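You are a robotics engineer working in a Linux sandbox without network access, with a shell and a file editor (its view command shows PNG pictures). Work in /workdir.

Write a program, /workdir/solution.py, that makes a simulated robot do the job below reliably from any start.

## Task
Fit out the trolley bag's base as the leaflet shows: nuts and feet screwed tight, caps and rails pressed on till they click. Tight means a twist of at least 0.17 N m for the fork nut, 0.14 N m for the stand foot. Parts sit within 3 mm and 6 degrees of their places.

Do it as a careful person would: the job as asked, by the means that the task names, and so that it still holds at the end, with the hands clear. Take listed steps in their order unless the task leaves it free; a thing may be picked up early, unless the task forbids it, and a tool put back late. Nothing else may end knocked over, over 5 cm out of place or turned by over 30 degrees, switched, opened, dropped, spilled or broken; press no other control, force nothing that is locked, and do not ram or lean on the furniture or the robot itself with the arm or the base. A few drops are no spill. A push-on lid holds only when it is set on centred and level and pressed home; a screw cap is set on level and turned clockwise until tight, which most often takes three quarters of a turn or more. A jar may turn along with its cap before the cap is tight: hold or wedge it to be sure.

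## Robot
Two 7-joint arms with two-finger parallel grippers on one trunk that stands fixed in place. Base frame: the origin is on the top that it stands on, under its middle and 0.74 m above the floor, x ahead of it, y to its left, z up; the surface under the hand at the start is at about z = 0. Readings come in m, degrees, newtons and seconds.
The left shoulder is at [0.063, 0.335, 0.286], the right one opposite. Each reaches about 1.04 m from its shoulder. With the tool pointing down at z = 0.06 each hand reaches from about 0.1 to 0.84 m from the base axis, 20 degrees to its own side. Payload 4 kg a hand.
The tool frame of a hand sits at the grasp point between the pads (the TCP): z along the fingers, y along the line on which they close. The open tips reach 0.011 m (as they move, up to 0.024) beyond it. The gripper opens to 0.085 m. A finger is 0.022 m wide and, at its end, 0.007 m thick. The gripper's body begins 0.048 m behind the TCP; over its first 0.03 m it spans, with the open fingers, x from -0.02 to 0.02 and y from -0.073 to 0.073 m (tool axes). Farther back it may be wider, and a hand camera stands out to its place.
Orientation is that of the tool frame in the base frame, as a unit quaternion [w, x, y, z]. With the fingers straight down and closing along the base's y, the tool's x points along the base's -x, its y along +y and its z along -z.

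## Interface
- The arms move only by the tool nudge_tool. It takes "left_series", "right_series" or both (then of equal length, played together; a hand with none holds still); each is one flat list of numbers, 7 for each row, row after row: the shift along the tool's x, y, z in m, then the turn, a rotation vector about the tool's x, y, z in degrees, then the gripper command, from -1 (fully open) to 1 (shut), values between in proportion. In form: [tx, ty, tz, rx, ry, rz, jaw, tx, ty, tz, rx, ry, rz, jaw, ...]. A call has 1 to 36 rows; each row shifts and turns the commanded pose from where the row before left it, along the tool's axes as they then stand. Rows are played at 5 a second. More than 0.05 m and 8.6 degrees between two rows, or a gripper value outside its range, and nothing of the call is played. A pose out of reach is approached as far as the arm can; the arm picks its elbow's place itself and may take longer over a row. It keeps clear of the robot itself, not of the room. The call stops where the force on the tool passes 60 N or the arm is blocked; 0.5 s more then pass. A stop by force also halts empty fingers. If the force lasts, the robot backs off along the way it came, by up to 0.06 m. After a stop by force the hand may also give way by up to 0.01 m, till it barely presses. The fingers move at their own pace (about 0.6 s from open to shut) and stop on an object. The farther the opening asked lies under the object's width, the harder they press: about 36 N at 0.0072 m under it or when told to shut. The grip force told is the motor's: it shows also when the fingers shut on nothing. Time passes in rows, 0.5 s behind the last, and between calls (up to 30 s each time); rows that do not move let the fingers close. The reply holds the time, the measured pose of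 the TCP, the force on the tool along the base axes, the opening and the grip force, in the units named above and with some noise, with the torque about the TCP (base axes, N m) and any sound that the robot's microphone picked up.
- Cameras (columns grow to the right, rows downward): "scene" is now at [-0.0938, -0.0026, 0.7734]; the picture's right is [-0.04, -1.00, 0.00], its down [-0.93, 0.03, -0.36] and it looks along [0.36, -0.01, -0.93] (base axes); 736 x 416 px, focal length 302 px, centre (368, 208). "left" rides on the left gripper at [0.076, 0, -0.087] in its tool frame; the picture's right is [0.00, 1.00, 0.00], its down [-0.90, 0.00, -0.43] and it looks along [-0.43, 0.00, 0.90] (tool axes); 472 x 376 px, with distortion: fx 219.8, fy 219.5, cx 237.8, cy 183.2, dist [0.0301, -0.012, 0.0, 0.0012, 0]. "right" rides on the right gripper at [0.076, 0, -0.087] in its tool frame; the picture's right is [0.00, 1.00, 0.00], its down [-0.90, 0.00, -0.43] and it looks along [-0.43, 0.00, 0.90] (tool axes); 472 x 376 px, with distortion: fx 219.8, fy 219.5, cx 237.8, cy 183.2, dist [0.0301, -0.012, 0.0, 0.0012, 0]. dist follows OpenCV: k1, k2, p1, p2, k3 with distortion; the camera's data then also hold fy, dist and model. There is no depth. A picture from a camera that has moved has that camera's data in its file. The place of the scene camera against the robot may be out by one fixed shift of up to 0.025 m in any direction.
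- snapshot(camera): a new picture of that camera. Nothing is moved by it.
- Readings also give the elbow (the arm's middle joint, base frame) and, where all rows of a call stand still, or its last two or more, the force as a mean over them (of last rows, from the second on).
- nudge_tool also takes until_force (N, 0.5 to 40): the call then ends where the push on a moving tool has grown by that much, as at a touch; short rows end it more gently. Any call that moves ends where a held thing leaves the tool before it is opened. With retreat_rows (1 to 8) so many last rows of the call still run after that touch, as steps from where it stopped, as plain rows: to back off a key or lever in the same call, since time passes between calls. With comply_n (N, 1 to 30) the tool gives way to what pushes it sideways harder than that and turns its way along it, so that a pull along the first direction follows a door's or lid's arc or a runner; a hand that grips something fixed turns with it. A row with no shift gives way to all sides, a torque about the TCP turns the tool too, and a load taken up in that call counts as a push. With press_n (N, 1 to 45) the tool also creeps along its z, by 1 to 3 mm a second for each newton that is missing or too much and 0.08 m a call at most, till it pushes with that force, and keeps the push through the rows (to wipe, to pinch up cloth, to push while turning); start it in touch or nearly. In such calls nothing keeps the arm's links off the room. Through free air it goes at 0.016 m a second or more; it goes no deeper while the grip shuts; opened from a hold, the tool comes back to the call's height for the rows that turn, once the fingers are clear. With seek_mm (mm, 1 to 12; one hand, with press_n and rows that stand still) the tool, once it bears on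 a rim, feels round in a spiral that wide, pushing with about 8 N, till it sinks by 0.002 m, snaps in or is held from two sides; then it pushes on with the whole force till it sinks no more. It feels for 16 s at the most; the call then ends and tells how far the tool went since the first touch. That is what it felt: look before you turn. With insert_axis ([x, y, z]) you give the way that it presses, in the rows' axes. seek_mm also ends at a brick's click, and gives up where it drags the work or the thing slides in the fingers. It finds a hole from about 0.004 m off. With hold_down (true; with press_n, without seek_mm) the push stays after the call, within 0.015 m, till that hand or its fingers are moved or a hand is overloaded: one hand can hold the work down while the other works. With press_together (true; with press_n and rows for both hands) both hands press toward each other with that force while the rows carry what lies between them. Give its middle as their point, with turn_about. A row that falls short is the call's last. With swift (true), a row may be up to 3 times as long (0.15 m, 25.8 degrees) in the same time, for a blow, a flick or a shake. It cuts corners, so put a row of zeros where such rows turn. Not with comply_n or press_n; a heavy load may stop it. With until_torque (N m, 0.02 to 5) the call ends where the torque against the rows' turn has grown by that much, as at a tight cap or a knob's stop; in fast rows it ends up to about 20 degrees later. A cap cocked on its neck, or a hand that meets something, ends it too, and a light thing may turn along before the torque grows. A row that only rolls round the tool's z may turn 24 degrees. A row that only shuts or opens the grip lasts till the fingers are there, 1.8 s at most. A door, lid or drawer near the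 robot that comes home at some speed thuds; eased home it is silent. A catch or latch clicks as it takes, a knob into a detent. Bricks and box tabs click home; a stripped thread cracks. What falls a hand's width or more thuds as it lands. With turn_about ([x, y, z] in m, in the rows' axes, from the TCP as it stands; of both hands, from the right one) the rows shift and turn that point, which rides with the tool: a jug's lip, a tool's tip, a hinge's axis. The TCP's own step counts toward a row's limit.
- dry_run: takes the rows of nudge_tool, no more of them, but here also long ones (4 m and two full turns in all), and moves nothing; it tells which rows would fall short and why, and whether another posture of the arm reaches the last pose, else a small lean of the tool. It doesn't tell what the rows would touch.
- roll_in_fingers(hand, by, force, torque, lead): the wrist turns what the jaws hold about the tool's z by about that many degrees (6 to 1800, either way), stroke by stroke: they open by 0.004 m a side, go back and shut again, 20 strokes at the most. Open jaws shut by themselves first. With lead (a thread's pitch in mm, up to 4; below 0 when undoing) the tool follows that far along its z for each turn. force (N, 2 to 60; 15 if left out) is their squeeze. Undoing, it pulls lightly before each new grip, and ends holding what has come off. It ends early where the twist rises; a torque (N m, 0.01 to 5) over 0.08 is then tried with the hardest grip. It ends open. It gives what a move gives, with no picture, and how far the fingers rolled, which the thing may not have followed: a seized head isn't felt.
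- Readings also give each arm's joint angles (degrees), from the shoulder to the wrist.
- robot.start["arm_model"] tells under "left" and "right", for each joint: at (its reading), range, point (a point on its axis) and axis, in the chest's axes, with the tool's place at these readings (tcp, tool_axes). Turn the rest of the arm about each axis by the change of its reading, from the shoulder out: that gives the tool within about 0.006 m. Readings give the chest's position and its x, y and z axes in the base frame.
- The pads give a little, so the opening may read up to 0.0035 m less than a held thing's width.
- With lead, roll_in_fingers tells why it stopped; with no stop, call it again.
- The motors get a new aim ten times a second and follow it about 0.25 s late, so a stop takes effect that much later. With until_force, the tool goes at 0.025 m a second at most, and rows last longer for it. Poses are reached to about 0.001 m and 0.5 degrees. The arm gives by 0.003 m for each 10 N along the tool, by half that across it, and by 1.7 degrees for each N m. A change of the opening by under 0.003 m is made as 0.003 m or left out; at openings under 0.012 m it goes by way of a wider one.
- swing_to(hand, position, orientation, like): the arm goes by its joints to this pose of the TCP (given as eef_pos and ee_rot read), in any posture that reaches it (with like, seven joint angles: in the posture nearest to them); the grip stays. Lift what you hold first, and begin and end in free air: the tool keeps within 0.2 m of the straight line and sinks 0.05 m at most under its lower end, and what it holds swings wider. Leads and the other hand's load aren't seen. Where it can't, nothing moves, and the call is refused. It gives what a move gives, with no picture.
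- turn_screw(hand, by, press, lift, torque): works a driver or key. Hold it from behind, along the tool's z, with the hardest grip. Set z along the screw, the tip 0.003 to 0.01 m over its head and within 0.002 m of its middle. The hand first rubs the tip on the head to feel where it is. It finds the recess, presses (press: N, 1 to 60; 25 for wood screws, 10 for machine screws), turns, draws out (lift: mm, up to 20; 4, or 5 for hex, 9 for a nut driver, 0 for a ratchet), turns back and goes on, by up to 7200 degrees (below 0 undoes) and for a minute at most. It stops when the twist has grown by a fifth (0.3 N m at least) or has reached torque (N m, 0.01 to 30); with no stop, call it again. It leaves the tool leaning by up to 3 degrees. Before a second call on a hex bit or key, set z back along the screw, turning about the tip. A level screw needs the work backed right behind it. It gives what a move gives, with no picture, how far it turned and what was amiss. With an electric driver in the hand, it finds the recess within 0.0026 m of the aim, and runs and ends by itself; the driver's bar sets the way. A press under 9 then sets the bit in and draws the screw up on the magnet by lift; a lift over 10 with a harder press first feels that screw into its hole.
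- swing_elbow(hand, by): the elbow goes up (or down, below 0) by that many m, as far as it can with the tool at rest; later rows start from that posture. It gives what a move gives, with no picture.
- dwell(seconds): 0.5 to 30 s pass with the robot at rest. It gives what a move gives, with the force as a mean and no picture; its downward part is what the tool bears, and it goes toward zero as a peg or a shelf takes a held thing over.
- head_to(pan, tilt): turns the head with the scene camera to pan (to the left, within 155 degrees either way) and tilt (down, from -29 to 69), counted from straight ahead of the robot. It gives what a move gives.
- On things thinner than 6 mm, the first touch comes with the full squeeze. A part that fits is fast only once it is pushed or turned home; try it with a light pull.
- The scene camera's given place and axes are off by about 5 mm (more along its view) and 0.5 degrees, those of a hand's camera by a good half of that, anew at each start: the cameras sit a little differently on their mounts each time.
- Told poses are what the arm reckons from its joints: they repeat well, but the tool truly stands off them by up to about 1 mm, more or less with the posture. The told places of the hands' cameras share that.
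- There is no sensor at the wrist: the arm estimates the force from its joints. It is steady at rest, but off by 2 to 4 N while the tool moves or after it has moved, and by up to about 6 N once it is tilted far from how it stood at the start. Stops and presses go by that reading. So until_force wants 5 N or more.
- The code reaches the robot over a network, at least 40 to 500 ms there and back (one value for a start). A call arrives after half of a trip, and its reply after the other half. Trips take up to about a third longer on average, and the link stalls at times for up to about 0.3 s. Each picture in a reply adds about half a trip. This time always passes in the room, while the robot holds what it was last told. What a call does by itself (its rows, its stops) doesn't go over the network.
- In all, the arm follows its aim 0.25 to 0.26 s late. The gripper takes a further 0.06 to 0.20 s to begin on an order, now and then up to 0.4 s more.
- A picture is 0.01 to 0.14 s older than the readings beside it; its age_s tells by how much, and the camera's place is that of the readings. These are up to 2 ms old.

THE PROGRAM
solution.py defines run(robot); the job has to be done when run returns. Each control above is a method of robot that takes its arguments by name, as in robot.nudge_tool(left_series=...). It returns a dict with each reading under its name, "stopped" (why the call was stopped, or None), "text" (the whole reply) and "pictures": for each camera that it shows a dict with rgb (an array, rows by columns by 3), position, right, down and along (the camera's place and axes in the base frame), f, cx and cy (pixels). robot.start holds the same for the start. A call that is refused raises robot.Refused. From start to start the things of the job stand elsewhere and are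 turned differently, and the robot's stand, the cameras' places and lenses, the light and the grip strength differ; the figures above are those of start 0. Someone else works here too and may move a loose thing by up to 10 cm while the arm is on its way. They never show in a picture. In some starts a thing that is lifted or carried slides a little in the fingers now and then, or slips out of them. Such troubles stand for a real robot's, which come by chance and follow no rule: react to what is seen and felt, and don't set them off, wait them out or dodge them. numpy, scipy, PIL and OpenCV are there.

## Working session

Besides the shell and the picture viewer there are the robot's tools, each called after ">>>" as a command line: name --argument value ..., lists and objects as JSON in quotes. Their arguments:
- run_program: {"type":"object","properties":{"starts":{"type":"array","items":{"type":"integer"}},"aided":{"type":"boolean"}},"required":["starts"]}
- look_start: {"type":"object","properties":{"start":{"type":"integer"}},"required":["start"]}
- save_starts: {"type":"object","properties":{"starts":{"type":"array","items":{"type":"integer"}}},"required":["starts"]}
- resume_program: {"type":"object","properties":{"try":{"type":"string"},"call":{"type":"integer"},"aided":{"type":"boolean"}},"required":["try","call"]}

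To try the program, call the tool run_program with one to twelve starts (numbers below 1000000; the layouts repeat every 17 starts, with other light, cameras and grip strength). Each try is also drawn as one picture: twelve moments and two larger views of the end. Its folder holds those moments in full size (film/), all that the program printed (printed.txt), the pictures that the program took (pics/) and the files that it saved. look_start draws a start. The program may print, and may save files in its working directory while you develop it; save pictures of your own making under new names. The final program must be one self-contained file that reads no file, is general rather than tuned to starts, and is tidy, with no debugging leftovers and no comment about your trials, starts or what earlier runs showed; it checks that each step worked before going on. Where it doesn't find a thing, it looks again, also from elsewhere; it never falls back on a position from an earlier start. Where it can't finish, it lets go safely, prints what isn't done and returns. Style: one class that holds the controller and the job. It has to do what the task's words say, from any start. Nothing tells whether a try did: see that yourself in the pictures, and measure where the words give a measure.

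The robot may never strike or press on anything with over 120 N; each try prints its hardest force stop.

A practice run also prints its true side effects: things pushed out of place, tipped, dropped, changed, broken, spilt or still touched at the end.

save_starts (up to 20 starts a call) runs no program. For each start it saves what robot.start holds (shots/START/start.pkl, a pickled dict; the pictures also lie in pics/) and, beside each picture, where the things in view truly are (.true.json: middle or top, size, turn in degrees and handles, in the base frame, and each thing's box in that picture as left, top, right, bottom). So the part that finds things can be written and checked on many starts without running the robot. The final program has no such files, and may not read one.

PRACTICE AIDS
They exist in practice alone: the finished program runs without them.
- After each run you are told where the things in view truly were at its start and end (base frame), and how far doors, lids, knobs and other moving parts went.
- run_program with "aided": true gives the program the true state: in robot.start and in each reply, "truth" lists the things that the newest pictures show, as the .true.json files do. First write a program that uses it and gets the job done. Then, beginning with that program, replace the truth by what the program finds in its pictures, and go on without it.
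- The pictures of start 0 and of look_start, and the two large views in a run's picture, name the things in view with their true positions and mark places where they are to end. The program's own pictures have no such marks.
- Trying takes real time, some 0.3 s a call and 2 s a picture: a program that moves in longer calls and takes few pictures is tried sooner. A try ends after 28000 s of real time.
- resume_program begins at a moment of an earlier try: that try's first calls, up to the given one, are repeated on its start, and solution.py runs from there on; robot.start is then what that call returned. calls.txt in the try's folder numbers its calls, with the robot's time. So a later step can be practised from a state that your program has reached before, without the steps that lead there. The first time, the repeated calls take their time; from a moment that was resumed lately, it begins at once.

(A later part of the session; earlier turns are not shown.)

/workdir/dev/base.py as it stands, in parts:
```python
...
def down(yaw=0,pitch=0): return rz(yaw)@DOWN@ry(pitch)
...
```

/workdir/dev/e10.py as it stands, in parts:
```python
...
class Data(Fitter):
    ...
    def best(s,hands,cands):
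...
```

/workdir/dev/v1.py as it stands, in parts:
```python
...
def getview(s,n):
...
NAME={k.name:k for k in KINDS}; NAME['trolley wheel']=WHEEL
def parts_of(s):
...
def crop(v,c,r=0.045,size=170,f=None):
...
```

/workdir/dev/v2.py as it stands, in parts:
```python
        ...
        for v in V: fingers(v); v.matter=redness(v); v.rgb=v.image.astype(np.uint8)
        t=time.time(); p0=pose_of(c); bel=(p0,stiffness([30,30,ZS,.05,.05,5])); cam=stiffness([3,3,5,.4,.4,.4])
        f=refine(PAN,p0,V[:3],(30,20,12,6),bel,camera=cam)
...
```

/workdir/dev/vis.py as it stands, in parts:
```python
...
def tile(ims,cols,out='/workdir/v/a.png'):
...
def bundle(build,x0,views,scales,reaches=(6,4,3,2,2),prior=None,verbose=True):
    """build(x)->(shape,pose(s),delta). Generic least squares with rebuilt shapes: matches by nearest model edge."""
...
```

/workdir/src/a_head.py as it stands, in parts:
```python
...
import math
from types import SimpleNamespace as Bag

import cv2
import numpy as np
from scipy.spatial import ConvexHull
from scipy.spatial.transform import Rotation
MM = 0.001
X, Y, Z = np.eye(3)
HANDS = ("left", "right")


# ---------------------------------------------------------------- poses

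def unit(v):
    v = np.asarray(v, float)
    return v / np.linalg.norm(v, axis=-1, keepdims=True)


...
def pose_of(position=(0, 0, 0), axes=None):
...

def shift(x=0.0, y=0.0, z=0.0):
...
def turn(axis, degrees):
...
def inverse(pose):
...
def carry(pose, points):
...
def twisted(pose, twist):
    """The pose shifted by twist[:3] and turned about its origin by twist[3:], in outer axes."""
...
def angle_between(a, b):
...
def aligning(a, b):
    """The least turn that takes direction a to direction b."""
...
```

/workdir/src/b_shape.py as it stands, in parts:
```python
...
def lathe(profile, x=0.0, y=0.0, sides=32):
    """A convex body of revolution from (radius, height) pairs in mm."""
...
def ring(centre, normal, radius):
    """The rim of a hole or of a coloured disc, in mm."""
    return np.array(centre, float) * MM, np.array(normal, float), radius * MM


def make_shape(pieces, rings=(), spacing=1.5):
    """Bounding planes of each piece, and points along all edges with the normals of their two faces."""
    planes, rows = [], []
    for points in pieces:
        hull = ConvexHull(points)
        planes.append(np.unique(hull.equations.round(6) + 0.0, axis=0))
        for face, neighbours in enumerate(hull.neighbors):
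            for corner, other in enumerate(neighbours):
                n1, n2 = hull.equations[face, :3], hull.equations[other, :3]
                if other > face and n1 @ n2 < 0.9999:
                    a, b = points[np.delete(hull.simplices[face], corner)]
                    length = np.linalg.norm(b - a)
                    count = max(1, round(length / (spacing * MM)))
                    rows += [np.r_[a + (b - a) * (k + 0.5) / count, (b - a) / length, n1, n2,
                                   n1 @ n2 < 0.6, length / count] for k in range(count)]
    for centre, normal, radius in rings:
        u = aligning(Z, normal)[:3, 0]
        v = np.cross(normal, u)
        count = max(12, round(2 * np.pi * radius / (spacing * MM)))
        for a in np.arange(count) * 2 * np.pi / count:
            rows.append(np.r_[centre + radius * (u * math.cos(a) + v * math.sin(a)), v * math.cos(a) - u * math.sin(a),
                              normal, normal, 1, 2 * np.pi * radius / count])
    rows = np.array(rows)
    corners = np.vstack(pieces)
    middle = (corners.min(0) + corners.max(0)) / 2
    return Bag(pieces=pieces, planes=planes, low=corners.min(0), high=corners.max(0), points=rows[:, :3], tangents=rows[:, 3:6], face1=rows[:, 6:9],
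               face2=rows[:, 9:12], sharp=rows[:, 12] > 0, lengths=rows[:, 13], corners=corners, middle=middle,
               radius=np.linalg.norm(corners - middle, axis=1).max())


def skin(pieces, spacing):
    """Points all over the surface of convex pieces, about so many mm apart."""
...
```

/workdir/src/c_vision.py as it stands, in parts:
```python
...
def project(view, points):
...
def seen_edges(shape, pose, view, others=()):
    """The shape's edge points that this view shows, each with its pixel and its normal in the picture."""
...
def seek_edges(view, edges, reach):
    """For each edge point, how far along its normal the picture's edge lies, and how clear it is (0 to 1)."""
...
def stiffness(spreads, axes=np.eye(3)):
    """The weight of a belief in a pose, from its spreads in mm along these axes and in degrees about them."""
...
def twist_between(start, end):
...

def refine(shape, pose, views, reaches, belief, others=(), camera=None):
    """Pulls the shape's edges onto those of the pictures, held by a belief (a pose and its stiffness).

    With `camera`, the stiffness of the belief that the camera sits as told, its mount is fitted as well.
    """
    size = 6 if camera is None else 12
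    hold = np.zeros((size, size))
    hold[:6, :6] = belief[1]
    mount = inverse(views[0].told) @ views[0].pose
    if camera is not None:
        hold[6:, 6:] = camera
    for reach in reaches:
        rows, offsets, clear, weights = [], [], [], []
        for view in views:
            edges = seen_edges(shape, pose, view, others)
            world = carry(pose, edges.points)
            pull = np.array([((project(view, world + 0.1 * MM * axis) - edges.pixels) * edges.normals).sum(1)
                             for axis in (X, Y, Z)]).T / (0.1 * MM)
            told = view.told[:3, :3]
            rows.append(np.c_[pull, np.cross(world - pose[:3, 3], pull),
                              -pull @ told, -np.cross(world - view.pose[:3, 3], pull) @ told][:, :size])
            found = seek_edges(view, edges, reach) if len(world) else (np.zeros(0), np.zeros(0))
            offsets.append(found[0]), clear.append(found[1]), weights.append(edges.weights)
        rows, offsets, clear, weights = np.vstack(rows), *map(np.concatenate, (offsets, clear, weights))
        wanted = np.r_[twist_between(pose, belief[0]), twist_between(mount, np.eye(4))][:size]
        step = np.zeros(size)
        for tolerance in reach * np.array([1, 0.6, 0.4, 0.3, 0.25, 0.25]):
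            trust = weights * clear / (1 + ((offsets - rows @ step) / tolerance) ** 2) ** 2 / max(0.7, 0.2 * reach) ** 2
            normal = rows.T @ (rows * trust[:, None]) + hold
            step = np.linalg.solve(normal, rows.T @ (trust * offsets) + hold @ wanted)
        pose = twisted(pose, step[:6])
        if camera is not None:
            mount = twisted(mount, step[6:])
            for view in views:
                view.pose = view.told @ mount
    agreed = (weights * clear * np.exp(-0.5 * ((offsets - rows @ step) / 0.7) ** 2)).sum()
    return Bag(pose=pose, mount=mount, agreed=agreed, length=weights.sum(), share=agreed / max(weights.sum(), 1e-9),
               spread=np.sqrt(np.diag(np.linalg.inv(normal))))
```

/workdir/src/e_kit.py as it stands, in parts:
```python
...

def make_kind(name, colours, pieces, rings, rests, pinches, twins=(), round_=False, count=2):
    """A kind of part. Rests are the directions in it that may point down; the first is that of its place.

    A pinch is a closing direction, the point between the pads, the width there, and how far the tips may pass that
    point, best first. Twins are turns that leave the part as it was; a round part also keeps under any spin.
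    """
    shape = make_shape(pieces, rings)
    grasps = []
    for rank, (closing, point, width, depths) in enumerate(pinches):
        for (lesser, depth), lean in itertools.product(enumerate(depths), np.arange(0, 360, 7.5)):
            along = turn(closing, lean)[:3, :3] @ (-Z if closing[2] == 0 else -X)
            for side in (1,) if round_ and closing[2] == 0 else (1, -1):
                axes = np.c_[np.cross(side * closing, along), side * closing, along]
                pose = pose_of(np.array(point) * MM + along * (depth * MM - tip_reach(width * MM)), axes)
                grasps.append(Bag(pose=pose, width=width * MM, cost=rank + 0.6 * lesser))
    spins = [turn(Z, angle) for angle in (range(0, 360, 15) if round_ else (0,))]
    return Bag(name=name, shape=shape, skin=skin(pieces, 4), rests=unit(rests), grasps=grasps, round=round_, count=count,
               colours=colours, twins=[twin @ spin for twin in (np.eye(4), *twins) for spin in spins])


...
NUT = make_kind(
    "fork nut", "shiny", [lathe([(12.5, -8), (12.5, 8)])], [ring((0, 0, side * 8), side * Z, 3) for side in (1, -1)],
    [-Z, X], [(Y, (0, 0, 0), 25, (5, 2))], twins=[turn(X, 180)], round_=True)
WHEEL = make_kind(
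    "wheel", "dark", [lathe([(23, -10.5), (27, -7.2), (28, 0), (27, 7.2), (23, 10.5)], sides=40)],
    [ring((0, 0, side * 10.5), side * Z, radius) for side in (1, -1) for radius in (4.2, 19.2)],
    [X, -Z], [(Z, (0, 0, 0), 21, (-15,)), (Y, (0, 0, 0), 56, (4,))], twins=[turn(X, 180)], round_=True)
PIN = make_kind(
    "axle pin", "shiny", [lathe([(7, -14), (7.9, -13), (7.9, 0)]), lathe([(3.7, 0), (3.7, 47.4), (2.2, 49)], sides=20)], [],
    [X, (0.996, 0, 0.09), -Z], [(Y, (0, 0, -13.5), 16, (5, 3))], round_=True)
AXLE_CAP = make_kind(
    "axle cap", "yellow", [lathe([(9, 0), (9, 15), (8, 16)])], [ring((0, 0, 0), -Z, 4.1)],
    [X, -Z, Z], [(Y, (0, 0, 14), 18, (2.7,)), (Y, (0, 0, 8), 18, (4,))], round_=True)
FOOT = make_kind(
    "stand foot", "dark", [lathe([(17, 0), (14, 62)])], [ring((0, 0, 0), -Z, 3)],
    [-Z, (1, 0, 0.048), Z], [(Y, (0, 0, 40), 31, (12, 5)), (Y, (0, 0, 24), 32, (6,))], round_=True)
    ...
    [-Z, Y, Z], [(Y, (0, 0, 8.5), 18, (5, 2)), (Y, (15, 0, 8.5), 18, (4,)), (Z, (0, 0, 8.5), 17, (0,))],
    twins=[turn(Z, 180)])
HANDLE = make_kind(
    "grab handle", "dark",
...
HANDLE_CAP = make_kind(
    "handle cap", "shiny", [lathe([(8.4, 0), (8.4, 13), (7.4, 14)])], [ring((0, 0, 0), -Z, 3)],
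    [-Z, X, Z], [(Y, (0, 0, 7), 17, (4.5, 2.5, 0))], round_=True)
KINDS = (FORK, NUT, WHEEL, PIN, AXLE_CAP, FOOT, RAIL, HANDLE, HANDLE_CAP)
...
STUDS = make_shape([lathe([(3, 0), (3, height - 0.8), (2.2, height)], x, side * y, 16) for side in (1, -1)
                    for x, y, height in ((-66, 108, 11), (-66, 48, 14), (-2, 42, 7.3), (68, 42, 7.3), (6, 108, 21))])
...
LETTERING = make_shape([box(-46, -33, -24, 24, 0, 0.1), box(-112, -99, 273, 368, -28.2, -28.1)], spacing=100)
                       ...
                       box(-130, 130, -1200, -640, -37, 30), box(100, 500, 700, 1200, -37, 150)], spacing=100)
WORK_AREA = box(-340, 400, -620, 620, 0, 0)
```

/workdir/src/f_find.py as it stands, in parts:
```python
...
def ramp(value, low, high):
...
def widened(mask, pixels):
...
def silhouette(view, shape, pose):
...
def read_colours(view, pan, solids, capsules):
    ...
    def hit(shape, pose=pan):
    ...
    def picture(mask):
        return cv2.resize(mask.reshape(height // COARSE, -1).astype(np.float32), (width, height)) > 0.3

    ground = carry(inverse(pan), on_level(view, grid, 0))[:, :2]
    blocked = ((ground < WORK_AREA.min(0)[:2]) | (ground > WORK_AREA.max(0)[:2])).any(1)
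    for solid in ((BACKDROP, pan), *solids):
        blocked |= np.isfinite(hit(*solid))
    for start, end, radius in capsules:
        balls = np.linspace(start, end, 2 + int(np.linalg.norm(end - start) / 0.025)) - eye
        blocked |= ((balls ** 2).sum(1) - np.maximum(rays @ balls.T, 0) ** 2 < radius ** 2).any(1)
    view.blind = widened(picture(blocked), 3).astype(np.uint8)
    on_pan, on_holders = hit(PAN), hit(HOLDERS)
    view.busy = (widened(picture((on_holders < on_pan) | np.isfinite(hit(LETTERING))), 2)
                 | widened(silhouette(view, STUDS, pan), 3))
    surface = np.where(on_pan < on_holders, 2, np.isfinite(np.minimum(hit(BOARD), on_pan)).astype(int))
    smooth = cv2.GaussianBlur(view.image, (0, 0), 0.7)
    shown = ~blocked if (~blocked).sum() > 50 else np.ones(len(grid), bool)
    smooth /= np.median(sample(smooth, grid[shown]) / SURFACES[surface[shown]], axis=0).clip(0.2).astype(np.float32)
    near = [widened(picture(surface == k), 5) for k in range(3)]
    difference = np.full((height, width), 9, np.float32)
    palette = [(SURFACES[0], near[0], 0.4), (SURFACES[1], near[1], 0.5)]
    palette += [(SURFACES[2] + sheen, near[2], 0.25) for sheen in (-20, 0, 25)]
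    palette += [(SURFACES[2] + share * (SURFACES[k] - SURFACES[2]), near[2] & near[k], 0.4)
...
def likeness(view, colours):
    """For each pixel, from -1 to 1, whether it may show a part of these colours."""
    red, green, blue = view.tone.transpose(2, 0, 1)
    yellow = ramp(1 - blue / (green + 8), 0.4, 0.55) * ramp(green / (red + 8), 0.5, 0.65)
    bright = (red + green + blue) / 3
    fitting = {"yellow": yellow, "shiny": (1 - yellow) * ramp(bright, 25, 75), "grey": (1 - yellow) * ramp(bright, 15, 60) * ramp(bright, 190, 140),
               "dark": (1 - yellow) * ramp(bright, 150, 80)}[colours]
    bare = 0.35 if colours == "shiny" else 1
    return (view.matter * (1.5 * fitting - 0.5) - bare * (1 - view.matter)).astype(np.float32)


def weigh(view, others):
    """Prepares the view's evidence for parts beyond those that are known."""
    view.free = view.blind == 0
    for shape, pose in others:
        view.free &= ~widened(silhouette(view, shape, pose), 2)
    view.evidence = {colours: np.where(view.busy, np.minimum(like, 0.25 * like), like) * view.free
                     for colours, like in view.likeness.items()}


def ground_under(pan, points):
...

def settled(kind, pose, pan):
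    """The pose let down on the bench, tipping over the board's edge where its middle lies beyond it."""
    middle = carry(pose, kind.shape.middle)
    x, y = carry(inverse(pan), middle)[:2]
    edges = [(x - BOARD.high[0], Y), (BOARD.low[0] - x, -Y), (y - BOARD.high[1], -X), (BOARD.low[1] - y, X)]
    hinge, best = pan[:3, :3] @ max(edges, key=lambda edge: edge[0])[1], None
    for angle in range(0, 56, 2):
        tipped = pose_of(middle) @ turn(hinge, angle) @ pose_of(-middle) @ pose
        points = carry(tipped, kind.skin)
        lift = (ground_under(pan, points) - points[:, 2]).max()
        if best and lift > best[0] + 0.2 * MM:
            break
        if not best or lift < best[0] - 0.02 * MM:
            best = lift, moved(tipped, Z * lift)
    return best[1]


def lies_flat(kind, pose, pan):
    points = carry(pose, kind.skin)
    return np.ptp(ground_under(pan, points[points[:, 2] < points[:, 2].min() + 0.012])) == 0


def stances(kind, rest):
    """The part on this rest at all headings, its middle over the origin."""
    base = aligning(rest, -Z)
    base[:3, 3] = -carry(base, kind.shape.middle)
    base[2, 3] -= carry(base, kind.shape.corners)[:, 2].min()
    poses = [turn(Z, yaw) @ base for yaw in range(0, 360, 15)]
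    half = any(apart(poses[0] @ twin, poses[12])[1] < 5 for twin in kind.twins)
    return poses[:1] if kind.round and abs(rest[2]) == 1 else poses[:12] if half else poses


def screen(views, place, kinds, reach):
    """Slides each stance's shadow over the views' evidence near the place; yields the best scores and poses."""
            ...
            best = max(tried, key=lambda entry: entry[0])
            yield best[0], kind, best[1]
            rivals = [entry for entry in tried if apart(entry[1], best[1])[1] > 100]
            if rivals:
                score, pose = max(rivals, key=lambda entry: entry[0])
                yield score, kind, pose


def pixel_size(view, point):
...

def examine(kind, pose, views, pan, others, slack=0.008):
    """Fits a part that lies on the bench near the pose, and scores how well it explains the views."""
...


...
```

```bash
cd /workdir && python3 - <<'EOF'
s=open('src/c_vision.py').read()
a=s.index("def refine(")
s=s[:a]+'''def refine(shape, pose, views, reaches, belief, others=(), camera=None):
    """Pulls the shape's edges onto those of the pictures, held by a belief (a pose and its stiffness).

    With `camera`, the stiffness of the belief that the camera sits as told, its mount is fitted as well,
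    and with it the arm's small error in each view.
    """
    unknowns, beliefs = [pose], [belief]
    if camera is not None:
        unknowns += [inverse(views[0].told) @ views[0].pose] + [np.eye(4)] * len(views)
        beliefs += [(np.eye(4), camera)] + [(np.eye(4), stiffness((0.5, 0.5, 0.5, 0.1, 0.1, 0.1)))] * len(views)
    hold = block_diag(*(weight for _, weight in beliefs))
    for reach in reaches:
        rows, found = [], []
        for index, view in enumerate(views):
            edges = seen_edges(shape, unknowns[0], view, others)
            world, told = carry(unknowns[0], edges.points), view.told[:3, :3]
            pull = np.array([((project(view, world + 0.1 * MM * axis) - edges.pixels) * edges.normals).sum(1)
                             for axis in (X, Y, Z)]).T / (0.1 * MM)
            blocks = [np.c_[pull, np.cross(world - unknowns[0][:3, 3], pull)]]
            if camera is not None:
                ride = -np.c_[pull @ told, np.cross(world - view.pose[:3, 3], pull) @ told]
                blocks += [ride] + [ride * (k == index) for k in range(len(views))]
            rows.append(np.hstack(blocks))
            found.append(np.c_[(*seek_edges(view, edges, reach), edges.weights)] if len(world) else np.zeros((0, 3)))
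        rows, (offsets, clear, weights) = np.vstack(rows), np.vstack(found).T
        wanted = np.concatenate([twist_between(now, then) for now, (then, _) in zip(unknowns, beliefs)])
        step = np.zeros(len(hold))
        for tolerance in reach * np.array([1, 0.6, 0.4, 0.3, 0.25, 0.25]):
            trust = weights * clear / (1 + ((offsets - rows @ step) / tolerance) ** 2) ** 2 / max(0.7, 0.2 * reach) ** 2
            normal = rows.T @ (rows * trust[:, None]) + hold
            step = np.linalg.solve(normal, rows.T @ (trust * offsets) + hold @ wanted)
        unknowns = [twisted(now, twist) for now, twist in zip(unknowns, step.reshape(-1, 6))]
        for view, error in zip(views, unknowns[2:]):
            view.pose = view.told @ error @ unknowns[1]
    agreed = (weights * clear * np.exp(-0.5 * ((offsets - rows @ step) / 0.7) ** 2)).sum()
    return Bag(pose=unknowns[0], mount=unknowns[:2][-1], agreed=agreed, length=weights.sum(),
               share=agreed / max(weights.sum(), 1e-9), spread=np.sqrt(np.diag(np.linalg.inv(normal))))

'''
open('src/c_vision.py','w').write(s)
s=open('src/a_head.py').read()
s=s.replace("from scipy.spatial import ConvexHull","from scipy.linalg import block_diag\nfrom scipy.spatial import ConvexHull")
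open('src/a_head.py','w').write(s)
s=open('src/b_shape.py').read()
s=s.replace('''    return np.array(centre, float) * MM, np.array(normal, float), radius * MM
''','''    return np.array(centre, float) * MM, np.array(normal, float), radius * MM, False


def band(height, radius):
    """A groove or a change of colour round a body of revolution, in mm."""
    return Z * height * MM, Z, radius * MM, True
''')
s=s.replace("for centre, normal, radius in rings:","for centre, normal, radius, radial in rings:")
s=s.replace('''            rows.append(np.r_[centre + radius * (u * math.cos(a) + v * math.sin(a)), v * math.cos(a) - u * math.sin(a),
                              normal, normal, 1, 2 * np.pi * radius / count])''','''            spoke = u * math.cos(a) + v * math.sin(a)
            face = spoke if radial else normal
            rows.append(np.r_[centre + radius * spoke, np.cross(normal, spoke), face, face, 1, 2 * np.pi * radius / count])''')
s=s.replace("        v = np.cross(normal, u)\n        count","        v = np.cross(normal, u)\n        count")
open('src/b_shape.py','w').write(s)
s=open('src/e_kit.py').read()
s=s.replace("[lathe([(8.4, 0), (8.4, 13), (7.4, 14)])], [ring((0, 0, 0), -Z, 3)]","[lathe([(8.4, 0), (8.3, 13.9)])], [ring((0, 0, 0), -Z, 3), band(9.7, 8.4)]")
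s=s.replace("[lathe([(9, 0), (9, 15), (8, 16)])], [ring((0, 0, 0), -Z, 4.1)]","[lathe([(9, 0), (8.9, 15.9)])], [ring((0, 0, 0), -Z, 4.1), band(11, 9)]")
s=s.replace("[lathe([(17, 0), (14, 62)])], [ring((0, 0, 0), -Z, 3)]","[lathe([(17, 0), (14, 62)])], [ring((0, 0, 0), -Z, 3), band(56, 14.3)]")
s=s.replace("WORK_AREA =",'''CRADLES = [(kind, turn(X, 0) @ shift(x * MM, side * y * MM, z * MM) @ turn(X, side * 90)) for side in (1, -1)
           for kind, x, y, z in ((WHEEL, 165, 165, 0), (PIN, 30.5, 305.3, -11), (AXLE_CAP, -23, 318, -11.4))]
WORK_AREA =''').replace("turn(X, 0) @ ","")
open('src/e_kit.py','w').write(s)
s=open('src/f_find.py').read()
s=s.replace('''    view.busy = (widened(picture((on_holders < on_pan) | np.isfinite(hit(LETTERING))), 2)
                 | widened(silhouette(view, STUDS, pan), 3))
''','''    view.busy = (widened(picture((on_holders < on_pan) | np.isfinite(hit(LETTERING))), 2)
                 | widened(silhouette(view, STUDS, pan), 3))
''')
s=s.replace('''    view.free = view.blind == 0
    for shape, pose in others:
        view.free &= ~widened(silhouette(view, shape, pose), 2)
    view.evidence = {colours: np.where(view.busy, np.minimum(like, 0.25 * like), like) * view.free
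                     for colours, like in view.likeness.items()}
''','''    taken = np.zeros(view.blind.shape, bool)
    for shape, pose in others:
        taken |= silhouette(view, shape, pose)
    view.trust = (np.where(view.busy, 0.3, 1) * (view.blind == 0) * ~widened(taken, 2)).astype(np.float32)
    view.evidence = {colours: like * view.trust for colours, like in view.likeness.items()}
''')
s=s.replace('''def settled(kind, pose, pan):
    """The pose let down on the bench, tipping over the board's edge where its middle lies beyond it."""
    middle = carry(pose, kind.shape.middle)
''','''def settled(kind, rest, pose, pan):
    """The pose let down on the bench on that rest, tipping over the board's edge where its middle lies beyond it."""
    middle = carry(pose, kind.shape.middle)
    pose = pose_of(middle) @ aligning(pose[:3, :3] @ rest, -Z) @ pose_of(-middle) @ pose
''')
a=s.index("def lies_flat"); b=s.index("def stances")
s=s[:a]+s[b:]
s=s.replace("yield best[0], kind, best[1]","yield best[0], kind, rest, best[1]").replace("yield score, kind, pose","yield score, kind, rest, pose")
a=s.index("def examine")
s=s[:a]+'''def scored(fit, kind, views):
    """Adds how well the fitted part explains the views."""
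    fit.kind, fit.area, fit.cover = kind, 1e-9, 0
    for view in views:
        inside = silhouette(view, kind.shape, fit.pose)
        fit.area += view.trust[inside].sum()
        fit.cover += view.evidence[kind.colours][inside].sum()
    fit.score = fit.cover + 12 * (fit.agreed - 0.4 * fit.length)
    return fit


def examine(kind, pose, views, pan, others, rest=None, spreads=(10, 10, 1, 0.7, 0.7, 15), slack=0.008):
    """Fits a part near the pose; given a rest, it lies on the bench with that side down."""
    middle = carry(pose, kind.shape.middle)
    widest = np.clip(slack / min(pixel_size(view, middle) for view in views), 3, 14)
    for reaches in (widest, 0.6 * widest), (max(2.5, 0.4 * widest), 2.5), (2, 2):
        if rest is not None:
            pose = settled(kind, rest, pose, pan)
        fit = refine(kind.shape, pose, views, reaches, (pose, stiffness(spreads)), others)
        pose = fit.pose
    return scored(fit, kind, views)


def identify(views, place, pan, others, kinds=KINDS, reach=0.036):
    """The fits of the parts that may lie near the place, best first."""
    place = np.r_[place[:2], ground_under(pan, [place])]
    ranked = sorted(screen(views, place, kinds, reach), key=lambda entry: -entry[0])
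    fits = [examine(kind, pose, views, pan, others, rest) for score, kind, rest, pose in ranked[:14]
            if score > 0.45 * ranked[0][0] > 0]
    fits += [examine(kind, pan @ pose, views, pan, others, spreads=(3, 3, 1, 1, 1, 3)) for kind, pose in CRADLES
             if kind in kinds and np.linalg.norm(carry(pan @ pose, kind.shape.middle)[:2] - place[:2]) < reach + 0.01]
    fits.sort(key=lambda fit: -fit.score)
    for fit in fits[:3]:
        if fit.share < 0.7:
            fits.append(examine(fit.kind, fit.pose, views, pan, others, spreads=(5, 5, 3, 12, 12, 12), slack=0.004))
            fits[-1].score -= 0.06 * abs(fits[-1].score) + 40
    return sorted(fits, key=lambda fit: -fit.score)

'''
open('src/f_find.py','w').write(s)
s=open('dev/v2.py').read()
s=s.replace("cam=stiffness([3,3,5,.4,.4,.4])","cam=stiffness([2.5,2.5,5,.3,.3,.3])")
open('dev/v2.py','w').write(s)
EOF
sed -i 's/"kind in kinds"//' src/f_find.py; python3 - <<'EOF'
s=open('/workdir/src/e_kit.py').read()
s=s.replace("    return Bag(name=name,","    return Thing(name=name,")
open('/workdir/src/e_kit.py','w').write(s)
s=open('/workdir/src/a_head.py').read()
s=s.replace("from types import SimpleNamespace as Bag\n","").replace('''HANDS = ("left", "right")
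''','''HANDS = ("left", "right")


class Bag:
    """A bundle of named values, equal only to itself."""

    def __init__(self, **values):
        self.__dict__.update(values)
''')
open('/workdir/src/a_head.py','w').write(s)
EOF
sed -i 's/return Thing(name/return Bag(name/' src/e_kit.py
python3 dev/v2.py .2 | cut -c1-100; export OMP_NUM_THREADS=1; (python3 dev/v6.py a 2 4 5 6 8 10 > v/a.txt 2>&1 & python3 dev/v6.py b 11 12 13 15 16 > v/b.txt 2>&1; wait); cat v/a.txt v/b.txt
```

```text
2 l 6 [290.8 -79.6  37. ] [0.03 0.02 0.12] [ 4.3  1.8 -4.3] [ 0.11 -0.11 -0.08] 0.89 0.86
2 r 6 [290.9 -78.9  37. ] [ 0.06  0.   -0.02] [ 1.7 -0.1 -1.2] [ 0.11  0.13 -0.07] 0.92 0.87
3 l 6 [290.5 220.4  37. ] [ 0.01 -0.02  0.14] [ 1.7 -0.2 -1.4] [-0.02  0.07 -0.08] 0.9 0.85
3 r 6 [290.4 219.6  37. ] [-0.02 -0.01 -0.1 ] [-2.8  0.9  2.2] [-0.04  0.26  0.03] 0.93 0.85
4 l 6 [240.4 169.6  37. ] [0.02 0.01 0.09] [ 0.2  0.7 -5.4] [ 0.27  0.28 -0.22] 0.93 0.87
4 r 6 [239.9 170.1  37. ] [0.01 0.01 0.01] [0.4 1.1 5.9] [-0.2   0.19 -0.04] 0.92 0.82
5 l 6 [291.3  18.7  37. ] [-0.08 -0.   -0.14] [-0.8 -0.3  0.8] [ 0.08 -0.33  0.17] 0.92 0.84
5 r 6 [290.2  20.3  37. ] [ 0.02  0.01 -0.2 ] [-1.9 -1.6 -2. ] [0.02 0.11 0.17] 0.9 0.81
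6 l 6 [290.1  19.7  37. ] [-0.02  0.01  0.01] [1.9 1.8 4.2] [-0.19  0.07  0.01] 0.95 0.84
6 r 6 [289.5  20.6  37. ] [-0.01  0.04 -0.09] [-3.  -1.2 -1.1] [-0.09 -0.   -0.03] 0.93 0.84
8 l 6 [290.5 120.1  37. ] [-0.03 -0.02  0.02] [ 1.  -2.7  1.9] [0.04 0.23 0.19] 0.92 0.78
8 r 6 [290.1 120.6  37. ] [-0.02  0.   -0.1 ] [ 2.8  1.7 -3.7] [-0.17 -0.1   0.08] 0.92 0.81
10 l 6 [290.5  19.5  37. ] [-0.01  0.02  0.03] [-1.8 -1.9 -5.4] [-0.26 -0.18  0.08] 0.92 0.86
10 r 6 [290.6  21.8  37. ] [ 0.05  0.03 -0.19] [-0.9 -0.5  0.9] [-0.23 -0.25  0.08] 0.93 0.81
11 l 6 [240.7  69.4  37. ] [-0.01 -0.   -0.06] [ 0.1 -1.1  9.5] [-0.06  0.1   0.02] 0.91 0.88
11 r 6 [240.4  70.   37. ] [-0.01  0.01 -0.  ] [2.9 0.2 1.4] [0.05 0.35 0.07] 0.9 0.82
12 l 6 [239.9  70.2  37. ] [0.01 0.   0.06] [-1.6  0.9  5.1] [ 0.19  0.18 -0.08] 0.92 0.86
12 r 6 [240.6  71.7  37. ] [0.03 0.02 0.1 ] [ 0.4 -1.4 -0.6] [-0.1  -0.3  -0.18] 0.92 0.82
13 l 6 [290.2 -80.4  37. ] [0.   0.01 0.02] [ 0.8  0.2 -5. ] [-0.18 -0.12  0.01] 0.92 0.85
13 r 6 [290.3 -79.4  37. ] [ 0.02 -0.   -0.11] [-1.3 -1.5  1.3] [-0.14 -0.08 -0.09] 0.93 0.86
15 l 6 [240.2  69.6  37. ] [-0.02 -0.    0.1 ] [ 0.9  0.  -5.2] [ 0.18  0.23 -0.25] 0.95 0.77
15 r 6 [239.8  69.8  37. ] [ 0.02  0.01 -0.11] [ 0.7  1.1 -5.8] [ 0.03 -0.1  -0.05] 0.92 0.82
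16 l 6 [240.3  70.2  37. ] [-0.   -0.01  0.15] [ 1.3 -1.5  0.3] [-0.15 -0.12 -0.01] 0.92 0.86
16 r 6 [240.8  70.6  37. ] [ 0.03  0.01 -0.08] [-1.2  0.6  3.9] [0.03 0.22 0.06] 0.93 0.85
2 12 stand foot 93 err [ -2.6  -9.7 -12.2] 106 :: axle pin|z-0.28 s952 c0.86 e0.41 ; axle pin|z-0.14 s942 c0.88 e0.36 ; axle pin|z-0.00 s931 c0.88 e0.31
4 6 fork nut 0 err [19.4 -7.4 -0.2] 90 :: axle pin|z-0.00 s263 c0.61 e0.50 ; axle pin|z-0.09 s258 c0.59 e0.49 ; handle cap|z-0.00 s224 c0.56 e0.44
5 8 axle pin 90 err [ 1.2  0.5 -3.4] 92 :: axle pin|z-0.04 s1127 c0.44 e0.68 ; axle pin|z-0.06 s1061 c0.44 e0.71 ; axle pin|z-0.13 s1058 c0.46 e0.72
5 12 fork nut 44 err [-1.3 -2.7 -3.4] 90 :: handle cap|z-0.00 s595 c0.61 e0.49 ; handle cap|z-0.90 s585 c0.66 e0.52 ; handle cap|z-0.02 s559 c0.60 e0.54
10 12 skid rail 10 err [ 0.6 -1.1 -0.2] 88 :: skid rail|z0.03 s3767 c0.60 e0.68 ; skid rail|z0.99 s3752 c0.56 e0.72 ; skid rail|z0.02 s3507 c0.60 e0.68
79 5 1.0595605131946033
11 6 axle pin 90 err [-0.2 -0.9 -4.1] 92 :: axle pin|z-0.03 s1068 c0.49 e0.66 ; axle pin|z-0.02 s983 c0.49 e0.67 ; axle pin|z-0.03 s973 c0.49 e0.66
12 0 wheel fork 18 err [-0.3  3.4 -2.8] 8 :: wheel fork|z0.99 s4784 c0.49 e0.50 ; wheel fork|z0.99 s4675 c0.50 e0.52 ; wheel fork|z-0.17 s2108 c0.45 e0.23
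12 3 fork nut 0 err [-0.3 -0.   0.6] 7 :: fork nut|z0.99 s1764 c0.78 e0.74 ; fork nut|z1.00 s1727 c0.72 e0.66 ; fork nut|z0.01 s1164 c0.78 e0.34
12 11 fork nut 0 err [17.9 -4.7 -0.1] 90 :: axle pin|z-0.00 s273 c0.65 e0.46 ; axle pin|z0.10 s261 c0.68 e0.54 ; axle pin|z0.00 s260 c0.67 e0.54
15 9 axle pin 90 err [ -8.1  -2.9 -12.2] 95 :: axle pin|z-0.09 s809 c0.37 e0.67 ; axle pin|z-0.01 s806 c0.33 e0.68 ; axle pin|z-0.09 s790 c0.35 e0.69
16 1 fork nut 90 err [-2.4 -2.6  0.4] 90 :: fork nut|z-0.00 s660 c0.58 e0.51 ; fork nut|z-0.10 s607 c0.59 e0.53 ; fork nut|z0.00 s585 c0.57 e0.43
16 6 handle cap 86 err [-0.3 -0.4 -1.4] 0 :: handle cap|z1.00 s710 c0.63 e0.52 ; handle cap|z0.00 s687 c0.66 e0.55 ; handle cap|z0.99 s679 c0.62 e0.56
16 13 fork nut 53 err [-2.6 -0.5 -4. ] 70 :: fork nut|z-0.35 s500 c0.28 e0.50 ; fork nut|z-0.02 s370 c0.28 e0.39 ; fork nut|z0.90 s303 c0.23 e0.37
68 8 1.058691547197454
```

```bash
cd /workdir && python3 -c "
from PIL import Image
a=Image.open('v/a.png');b=Image.open('v/b.png');M=Image.new('RGB',(1200,a.height+b.height));M.paste(a,(0,0));M.paste(b,(0,a.height));M.save('v/c.png')"
```

```text
(no output)
```

View /workdir/v/c.png

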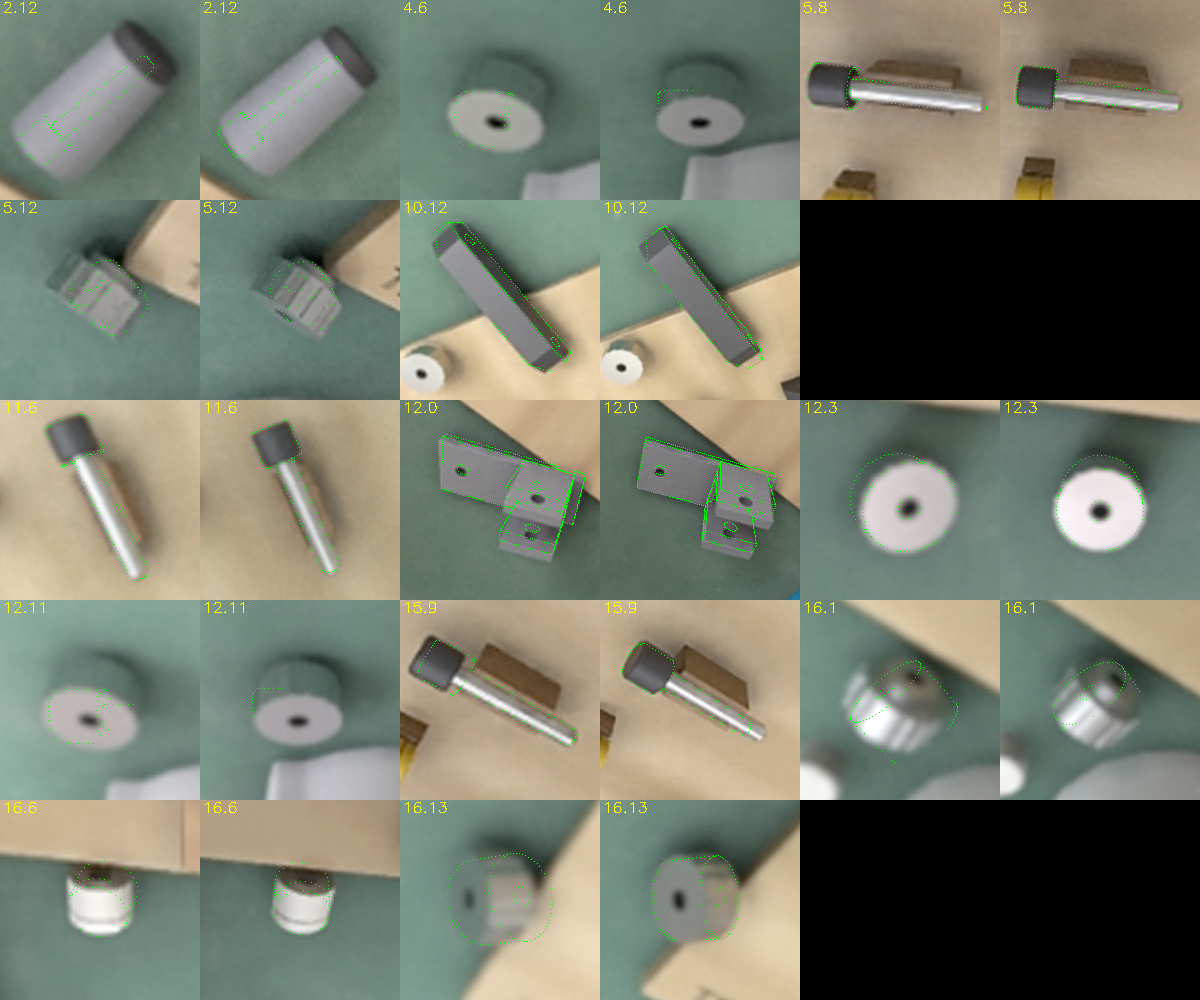

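```bash
cd /workdir && python3 - <<'EOF'
s=open('src/b_shape.py').read()
s=s.replace("def make_shape(pieces, rings=(), spacing=1.5):","def make_shape(pieces, rings=(), spacing=1.5, crease=50):")
s=s.replace("n1 @ n2 < 0.6, length","angle_between(n1, n2) > crease, length")
open('src/b_shape.py','w').write(s)
s=open('src/e_kit.py').read()
s=s.replace("twins=(), round_=False, count=2):","twins=(), round_=False, count=2, crease=50):").replace("make_shape(pieces, rings)","make_shape(pieces, rings, crease=crease)")
s=s.replace("    twins=[turn(Z, 180)])\nHANDLE","    twins=[turn(Z, 180)], crease=30)\nHANDLE")
s=s.replace('"stand foot", "dark"','"stand foot", "grey"')
open('src/e_kit.py','w').write(s)
s=open('src/f_find.py').read()
s=s.replace("ramp(bright, 15, 60) * ramp(bright, 190, 140)","ramp(bright, 5, 45) * ramp(bright, 220, 160)")
s=s.replace('''    middle = carry(pose, kind.shape.middle)
    pose = pose_of(middle) @ aligning''','''    middle = carry(pose, kind.skin.mean(0))
    pose = pose_of(middle) @ aligning''')
s=s.replace("< radius ** 2).any(1)","< (radius - 0.007) ** 2).any(1)")
s=s.replace("spreads=(5, 5, 3, 12, 12, 12), slack=0.004)","spreads=(5, 5, 4, 15, 15, 15))")
s=s.replace('''    fits += [examine(kind, pan @ pose, views, pan, others, spreads=(3, 3, 1, 1, 1, 3)) for kind, pose in CRADLES
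             if kind in kinds and np.linalg.norm(carry(pan @ pose, kind.shape.middle)[:2] - place[:2]) < reach + 0.01]
''','''    for kind, pose in CRADLES:
        if kind in kinds and np.linalg.norm(carry(pan @ pose, kind.shape.middle)[:2] - place[:2]) < reach + 0.01:
            fits.append(examine(kind, pan @ pose, views, pan, others, spreads=(1, 3, 0.5, 1, 1, 2)))
            fits[-1].score *= 1.5
''')
open('src/f_find.py','w').write(s)
EOF
cat > dev/v10.py <<'EOF'
exec(open('/workdir/dev/v1.py').read())
ims=[]
for s,k in ((5,12),(16,13),(16,1),(6,1),(16,6),(10,6),(8,13)):
    _,name,c,tilt,h=[p for p in parts_of(s) if p[0]==k][0]; kind=NAME[name]
    V=[getview(s,f'part{k}_{ab}') for ab in 'ab']; pan=V[0].pan
    for v in V: weigh(v,[])
    F=[examine(kind,pose_of(c)@turn(Z,y)@turn(Y,tilt)@pose_of(-kind.shape.middle),V,pan,[],spreads=(.5,.5,.5,2,2,8),slack=.002) for y in range(0,360,15)]
    f=max(F,key=lambda f:f.score); g=identify(V,c,pan,[],reach=.016)[0]
    print(s,k,name,'true',round(f.score),round(f.cover),round(f.share,2),'found',g.kind.name,round(g.score),round(g.cover),round(g.share,2))
    for v in V:
        im,M=crop(v,c,.022,230); e=seen_edges(f.kind.shape,f.pose,v)
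        for q in e.pixels@M[:,:2].T+M[:,2]: cv2.circle(im,tuple(q.round().astype(int)),1,(0,255,0),-1)
        ims.append(im)
tile(ims,6)
EOF
python3 dev/v10.py
```

```text
5 12 fork nut true 692 381 0.6 found handle cap 808 489 0.72
16 13 fork nut true 645 379 0.55 found fork nut 504 397 0.51
16 1 fork nut true 764 621 0.5 found axle pin 776 757 0.41
6 1 fork nut true 1044 766 0.57 found fork nut 888 703 0.5
16 6 handle cap true 1123 551 0.75 found handle cap 707 529 0.52
10 6 handle cap true 1261 621 0.8 found handle cap 1220 616 0.77
8 13 handle cap true 1217 652 0.82 found handle cap 1215 652 0.82
```

View /workdir/v/a.png

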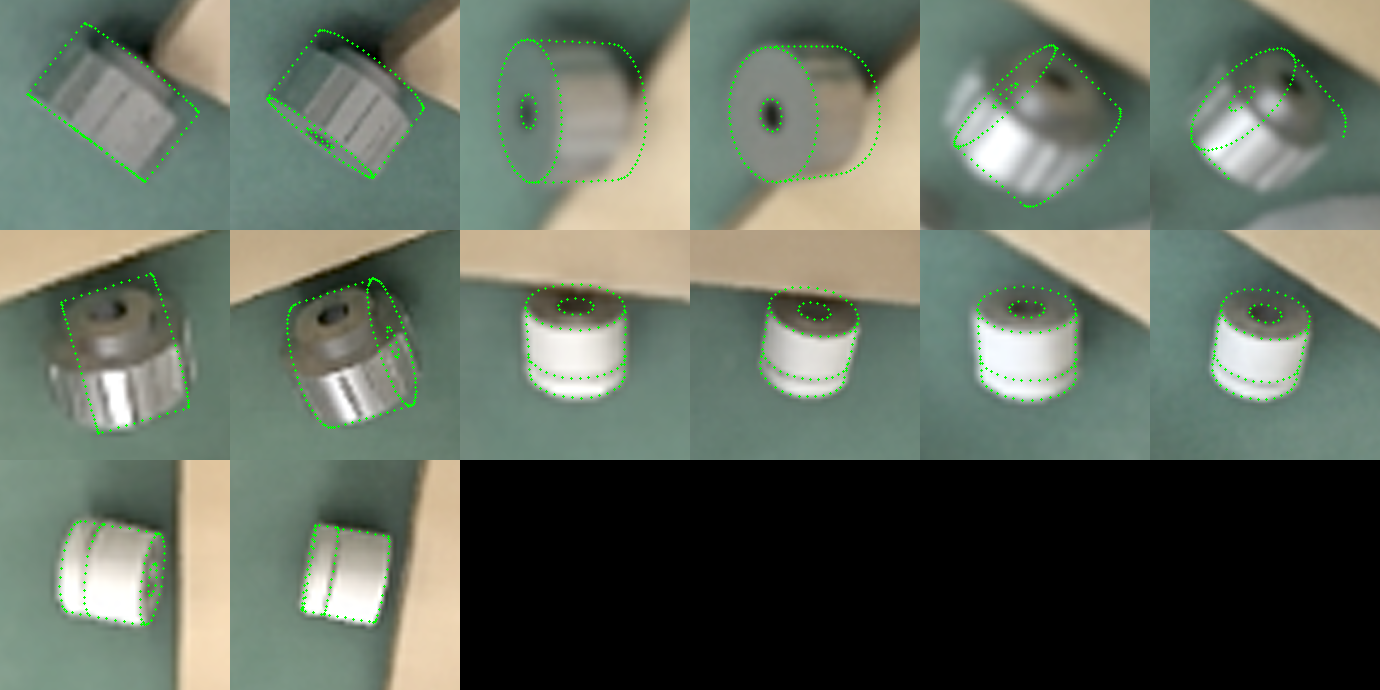

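```bash
cd /workdir && cat > dev/v10.py <<'EOF'
exec(open('/workdir/dev/v1.py').read())
ims=[]
def mk(R=12.4,r=7.5,m=-2.5,lo=-8): return make_shape([lathe([(R,m),(R,8)]),lathe([(r,lo),(r,m)])],[ring((0,0,8),Z,3),ring((0,0,lo),-Z,3)])
NUT.shape=mk()
for s,k in ((5,12),(16,13),(16,1),(6,1)):
    _,name,c,tilt,h=[p for p in parts_of(s) if p[0]==k][0]; kind=NAME[name]
    V=[getview(s,f'part{k}_{ab}') for ab in 'ab']; pan=V[0].pan
    for v in V: weigh(v,[])
    F=[examine(kind,pose_of(c)@turn(Z,y)@turn(Y,tilt)@pose_of(-kind.shape.middle),V,pan,[],spreads=(.5,.5,.5,2,2,8),slack=.002) for y in range(0,360,15)]
    f=max(F,key=lambda f:f.score)
    m=functools.lru_cache(4)(lambda d:mk(*d))
    x,sd=bundle(lambda x:(m(tuple(x[6:])),twisted(f.pose,np.r_[x[:3]*MM,np.radians(x[3:6])]),None),[0]*6+[12.4,7.5,-2.5,-8],V,[.5,.5,.5,2,2,2,.3,1,1,.3],reaches=(3,2,2,2),verbose=False)
    print(s,k,name,'true',round(f.score),round(f.cover),round(f.share,2),x.round(1),sd[6:].round(2),f.pose[:3,2].round(2),carry(inverse(pan),c).round(3))
    for v in V:
        im,M=crop(v,c,.02,300); e=seen_edges(m(tuple(x[6:])),twisted(f.pose,np.r_[x[:3]*MM,np.radians(x[3:6])]),v)
        for q in e.pixels@M[:,:2].T+M[:,2]: cv2.circle(im,tuple(q.round().astype(int)),1,(0,255,0),-1)
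        ims.append(im)
tile(ims,4)
EOF
python3 dev/v10.py; ls runs/007_start0 runs/010_start0 | grep snap | tr '\n' ' '
```

```text
5 12 fork nut true 663 429 0.53 [-0.6 -0.5 -0.4  0.8  0.1 -0.1 11.6  6.4 -4.4 -8.4] [0.09 0.24 0.1  0.12] [-0.67  0.28  0.69] [-0.126  0.383 -0.024]
16 13 fork nut true 730 439 0.56 [ 1.4  0.9  1.5 -1.3 -1.3  0.8 12.5  8.7 -3.9 -8.3] [0.07 0.48 0.14 0.47] [-0.12  0.79  0.6 ] [-0.067  0.389 -0.025]
16 1 fork nut true 911 642 0.54 [-0.6  0.   0.1 -0.3 -3.2  2.3 12.6  7.6 -4.4 -8.5] [0.09 0.09 0.13 0.14] [-0.99  0.08  0.08] [-0.133 -0.334 -0.025]
6 1 fork nut true 1312 811 0.62 [-0.7 -0.2 -0.6  0.5 -2.   3.6 12.4  7.7 -4.1 -8.2] [0.07 0.07 0.13 0.13] [-0.99  0.14  0.04] [-0.13  -0.309 -0.025]
snap_fork_done.pkl snap_fork_down.pkl snap_fork_hover.pkl snap_fork_hover_r.pkl snap_nut_down_r.pkl snap_nut_hover.pkl snap_nut_hover_r.pkl snap_nut_roll0.pkl snap_nut_roll1.pkl snap_nut_roll2.pkl snap_cap0.pkl snap_cap1.pkl snap_cap2.pkl snap_cap3.pkl snap_cap4.pkl snap_cap5.pkl snap_cap_done.pkl snap_cap_hover.pkl snap_pin_done.pkl snap_pin_hover.pkl snap_pin_in.pkl snap_wh_done.pkl snap_wh_hover.pkl 
```

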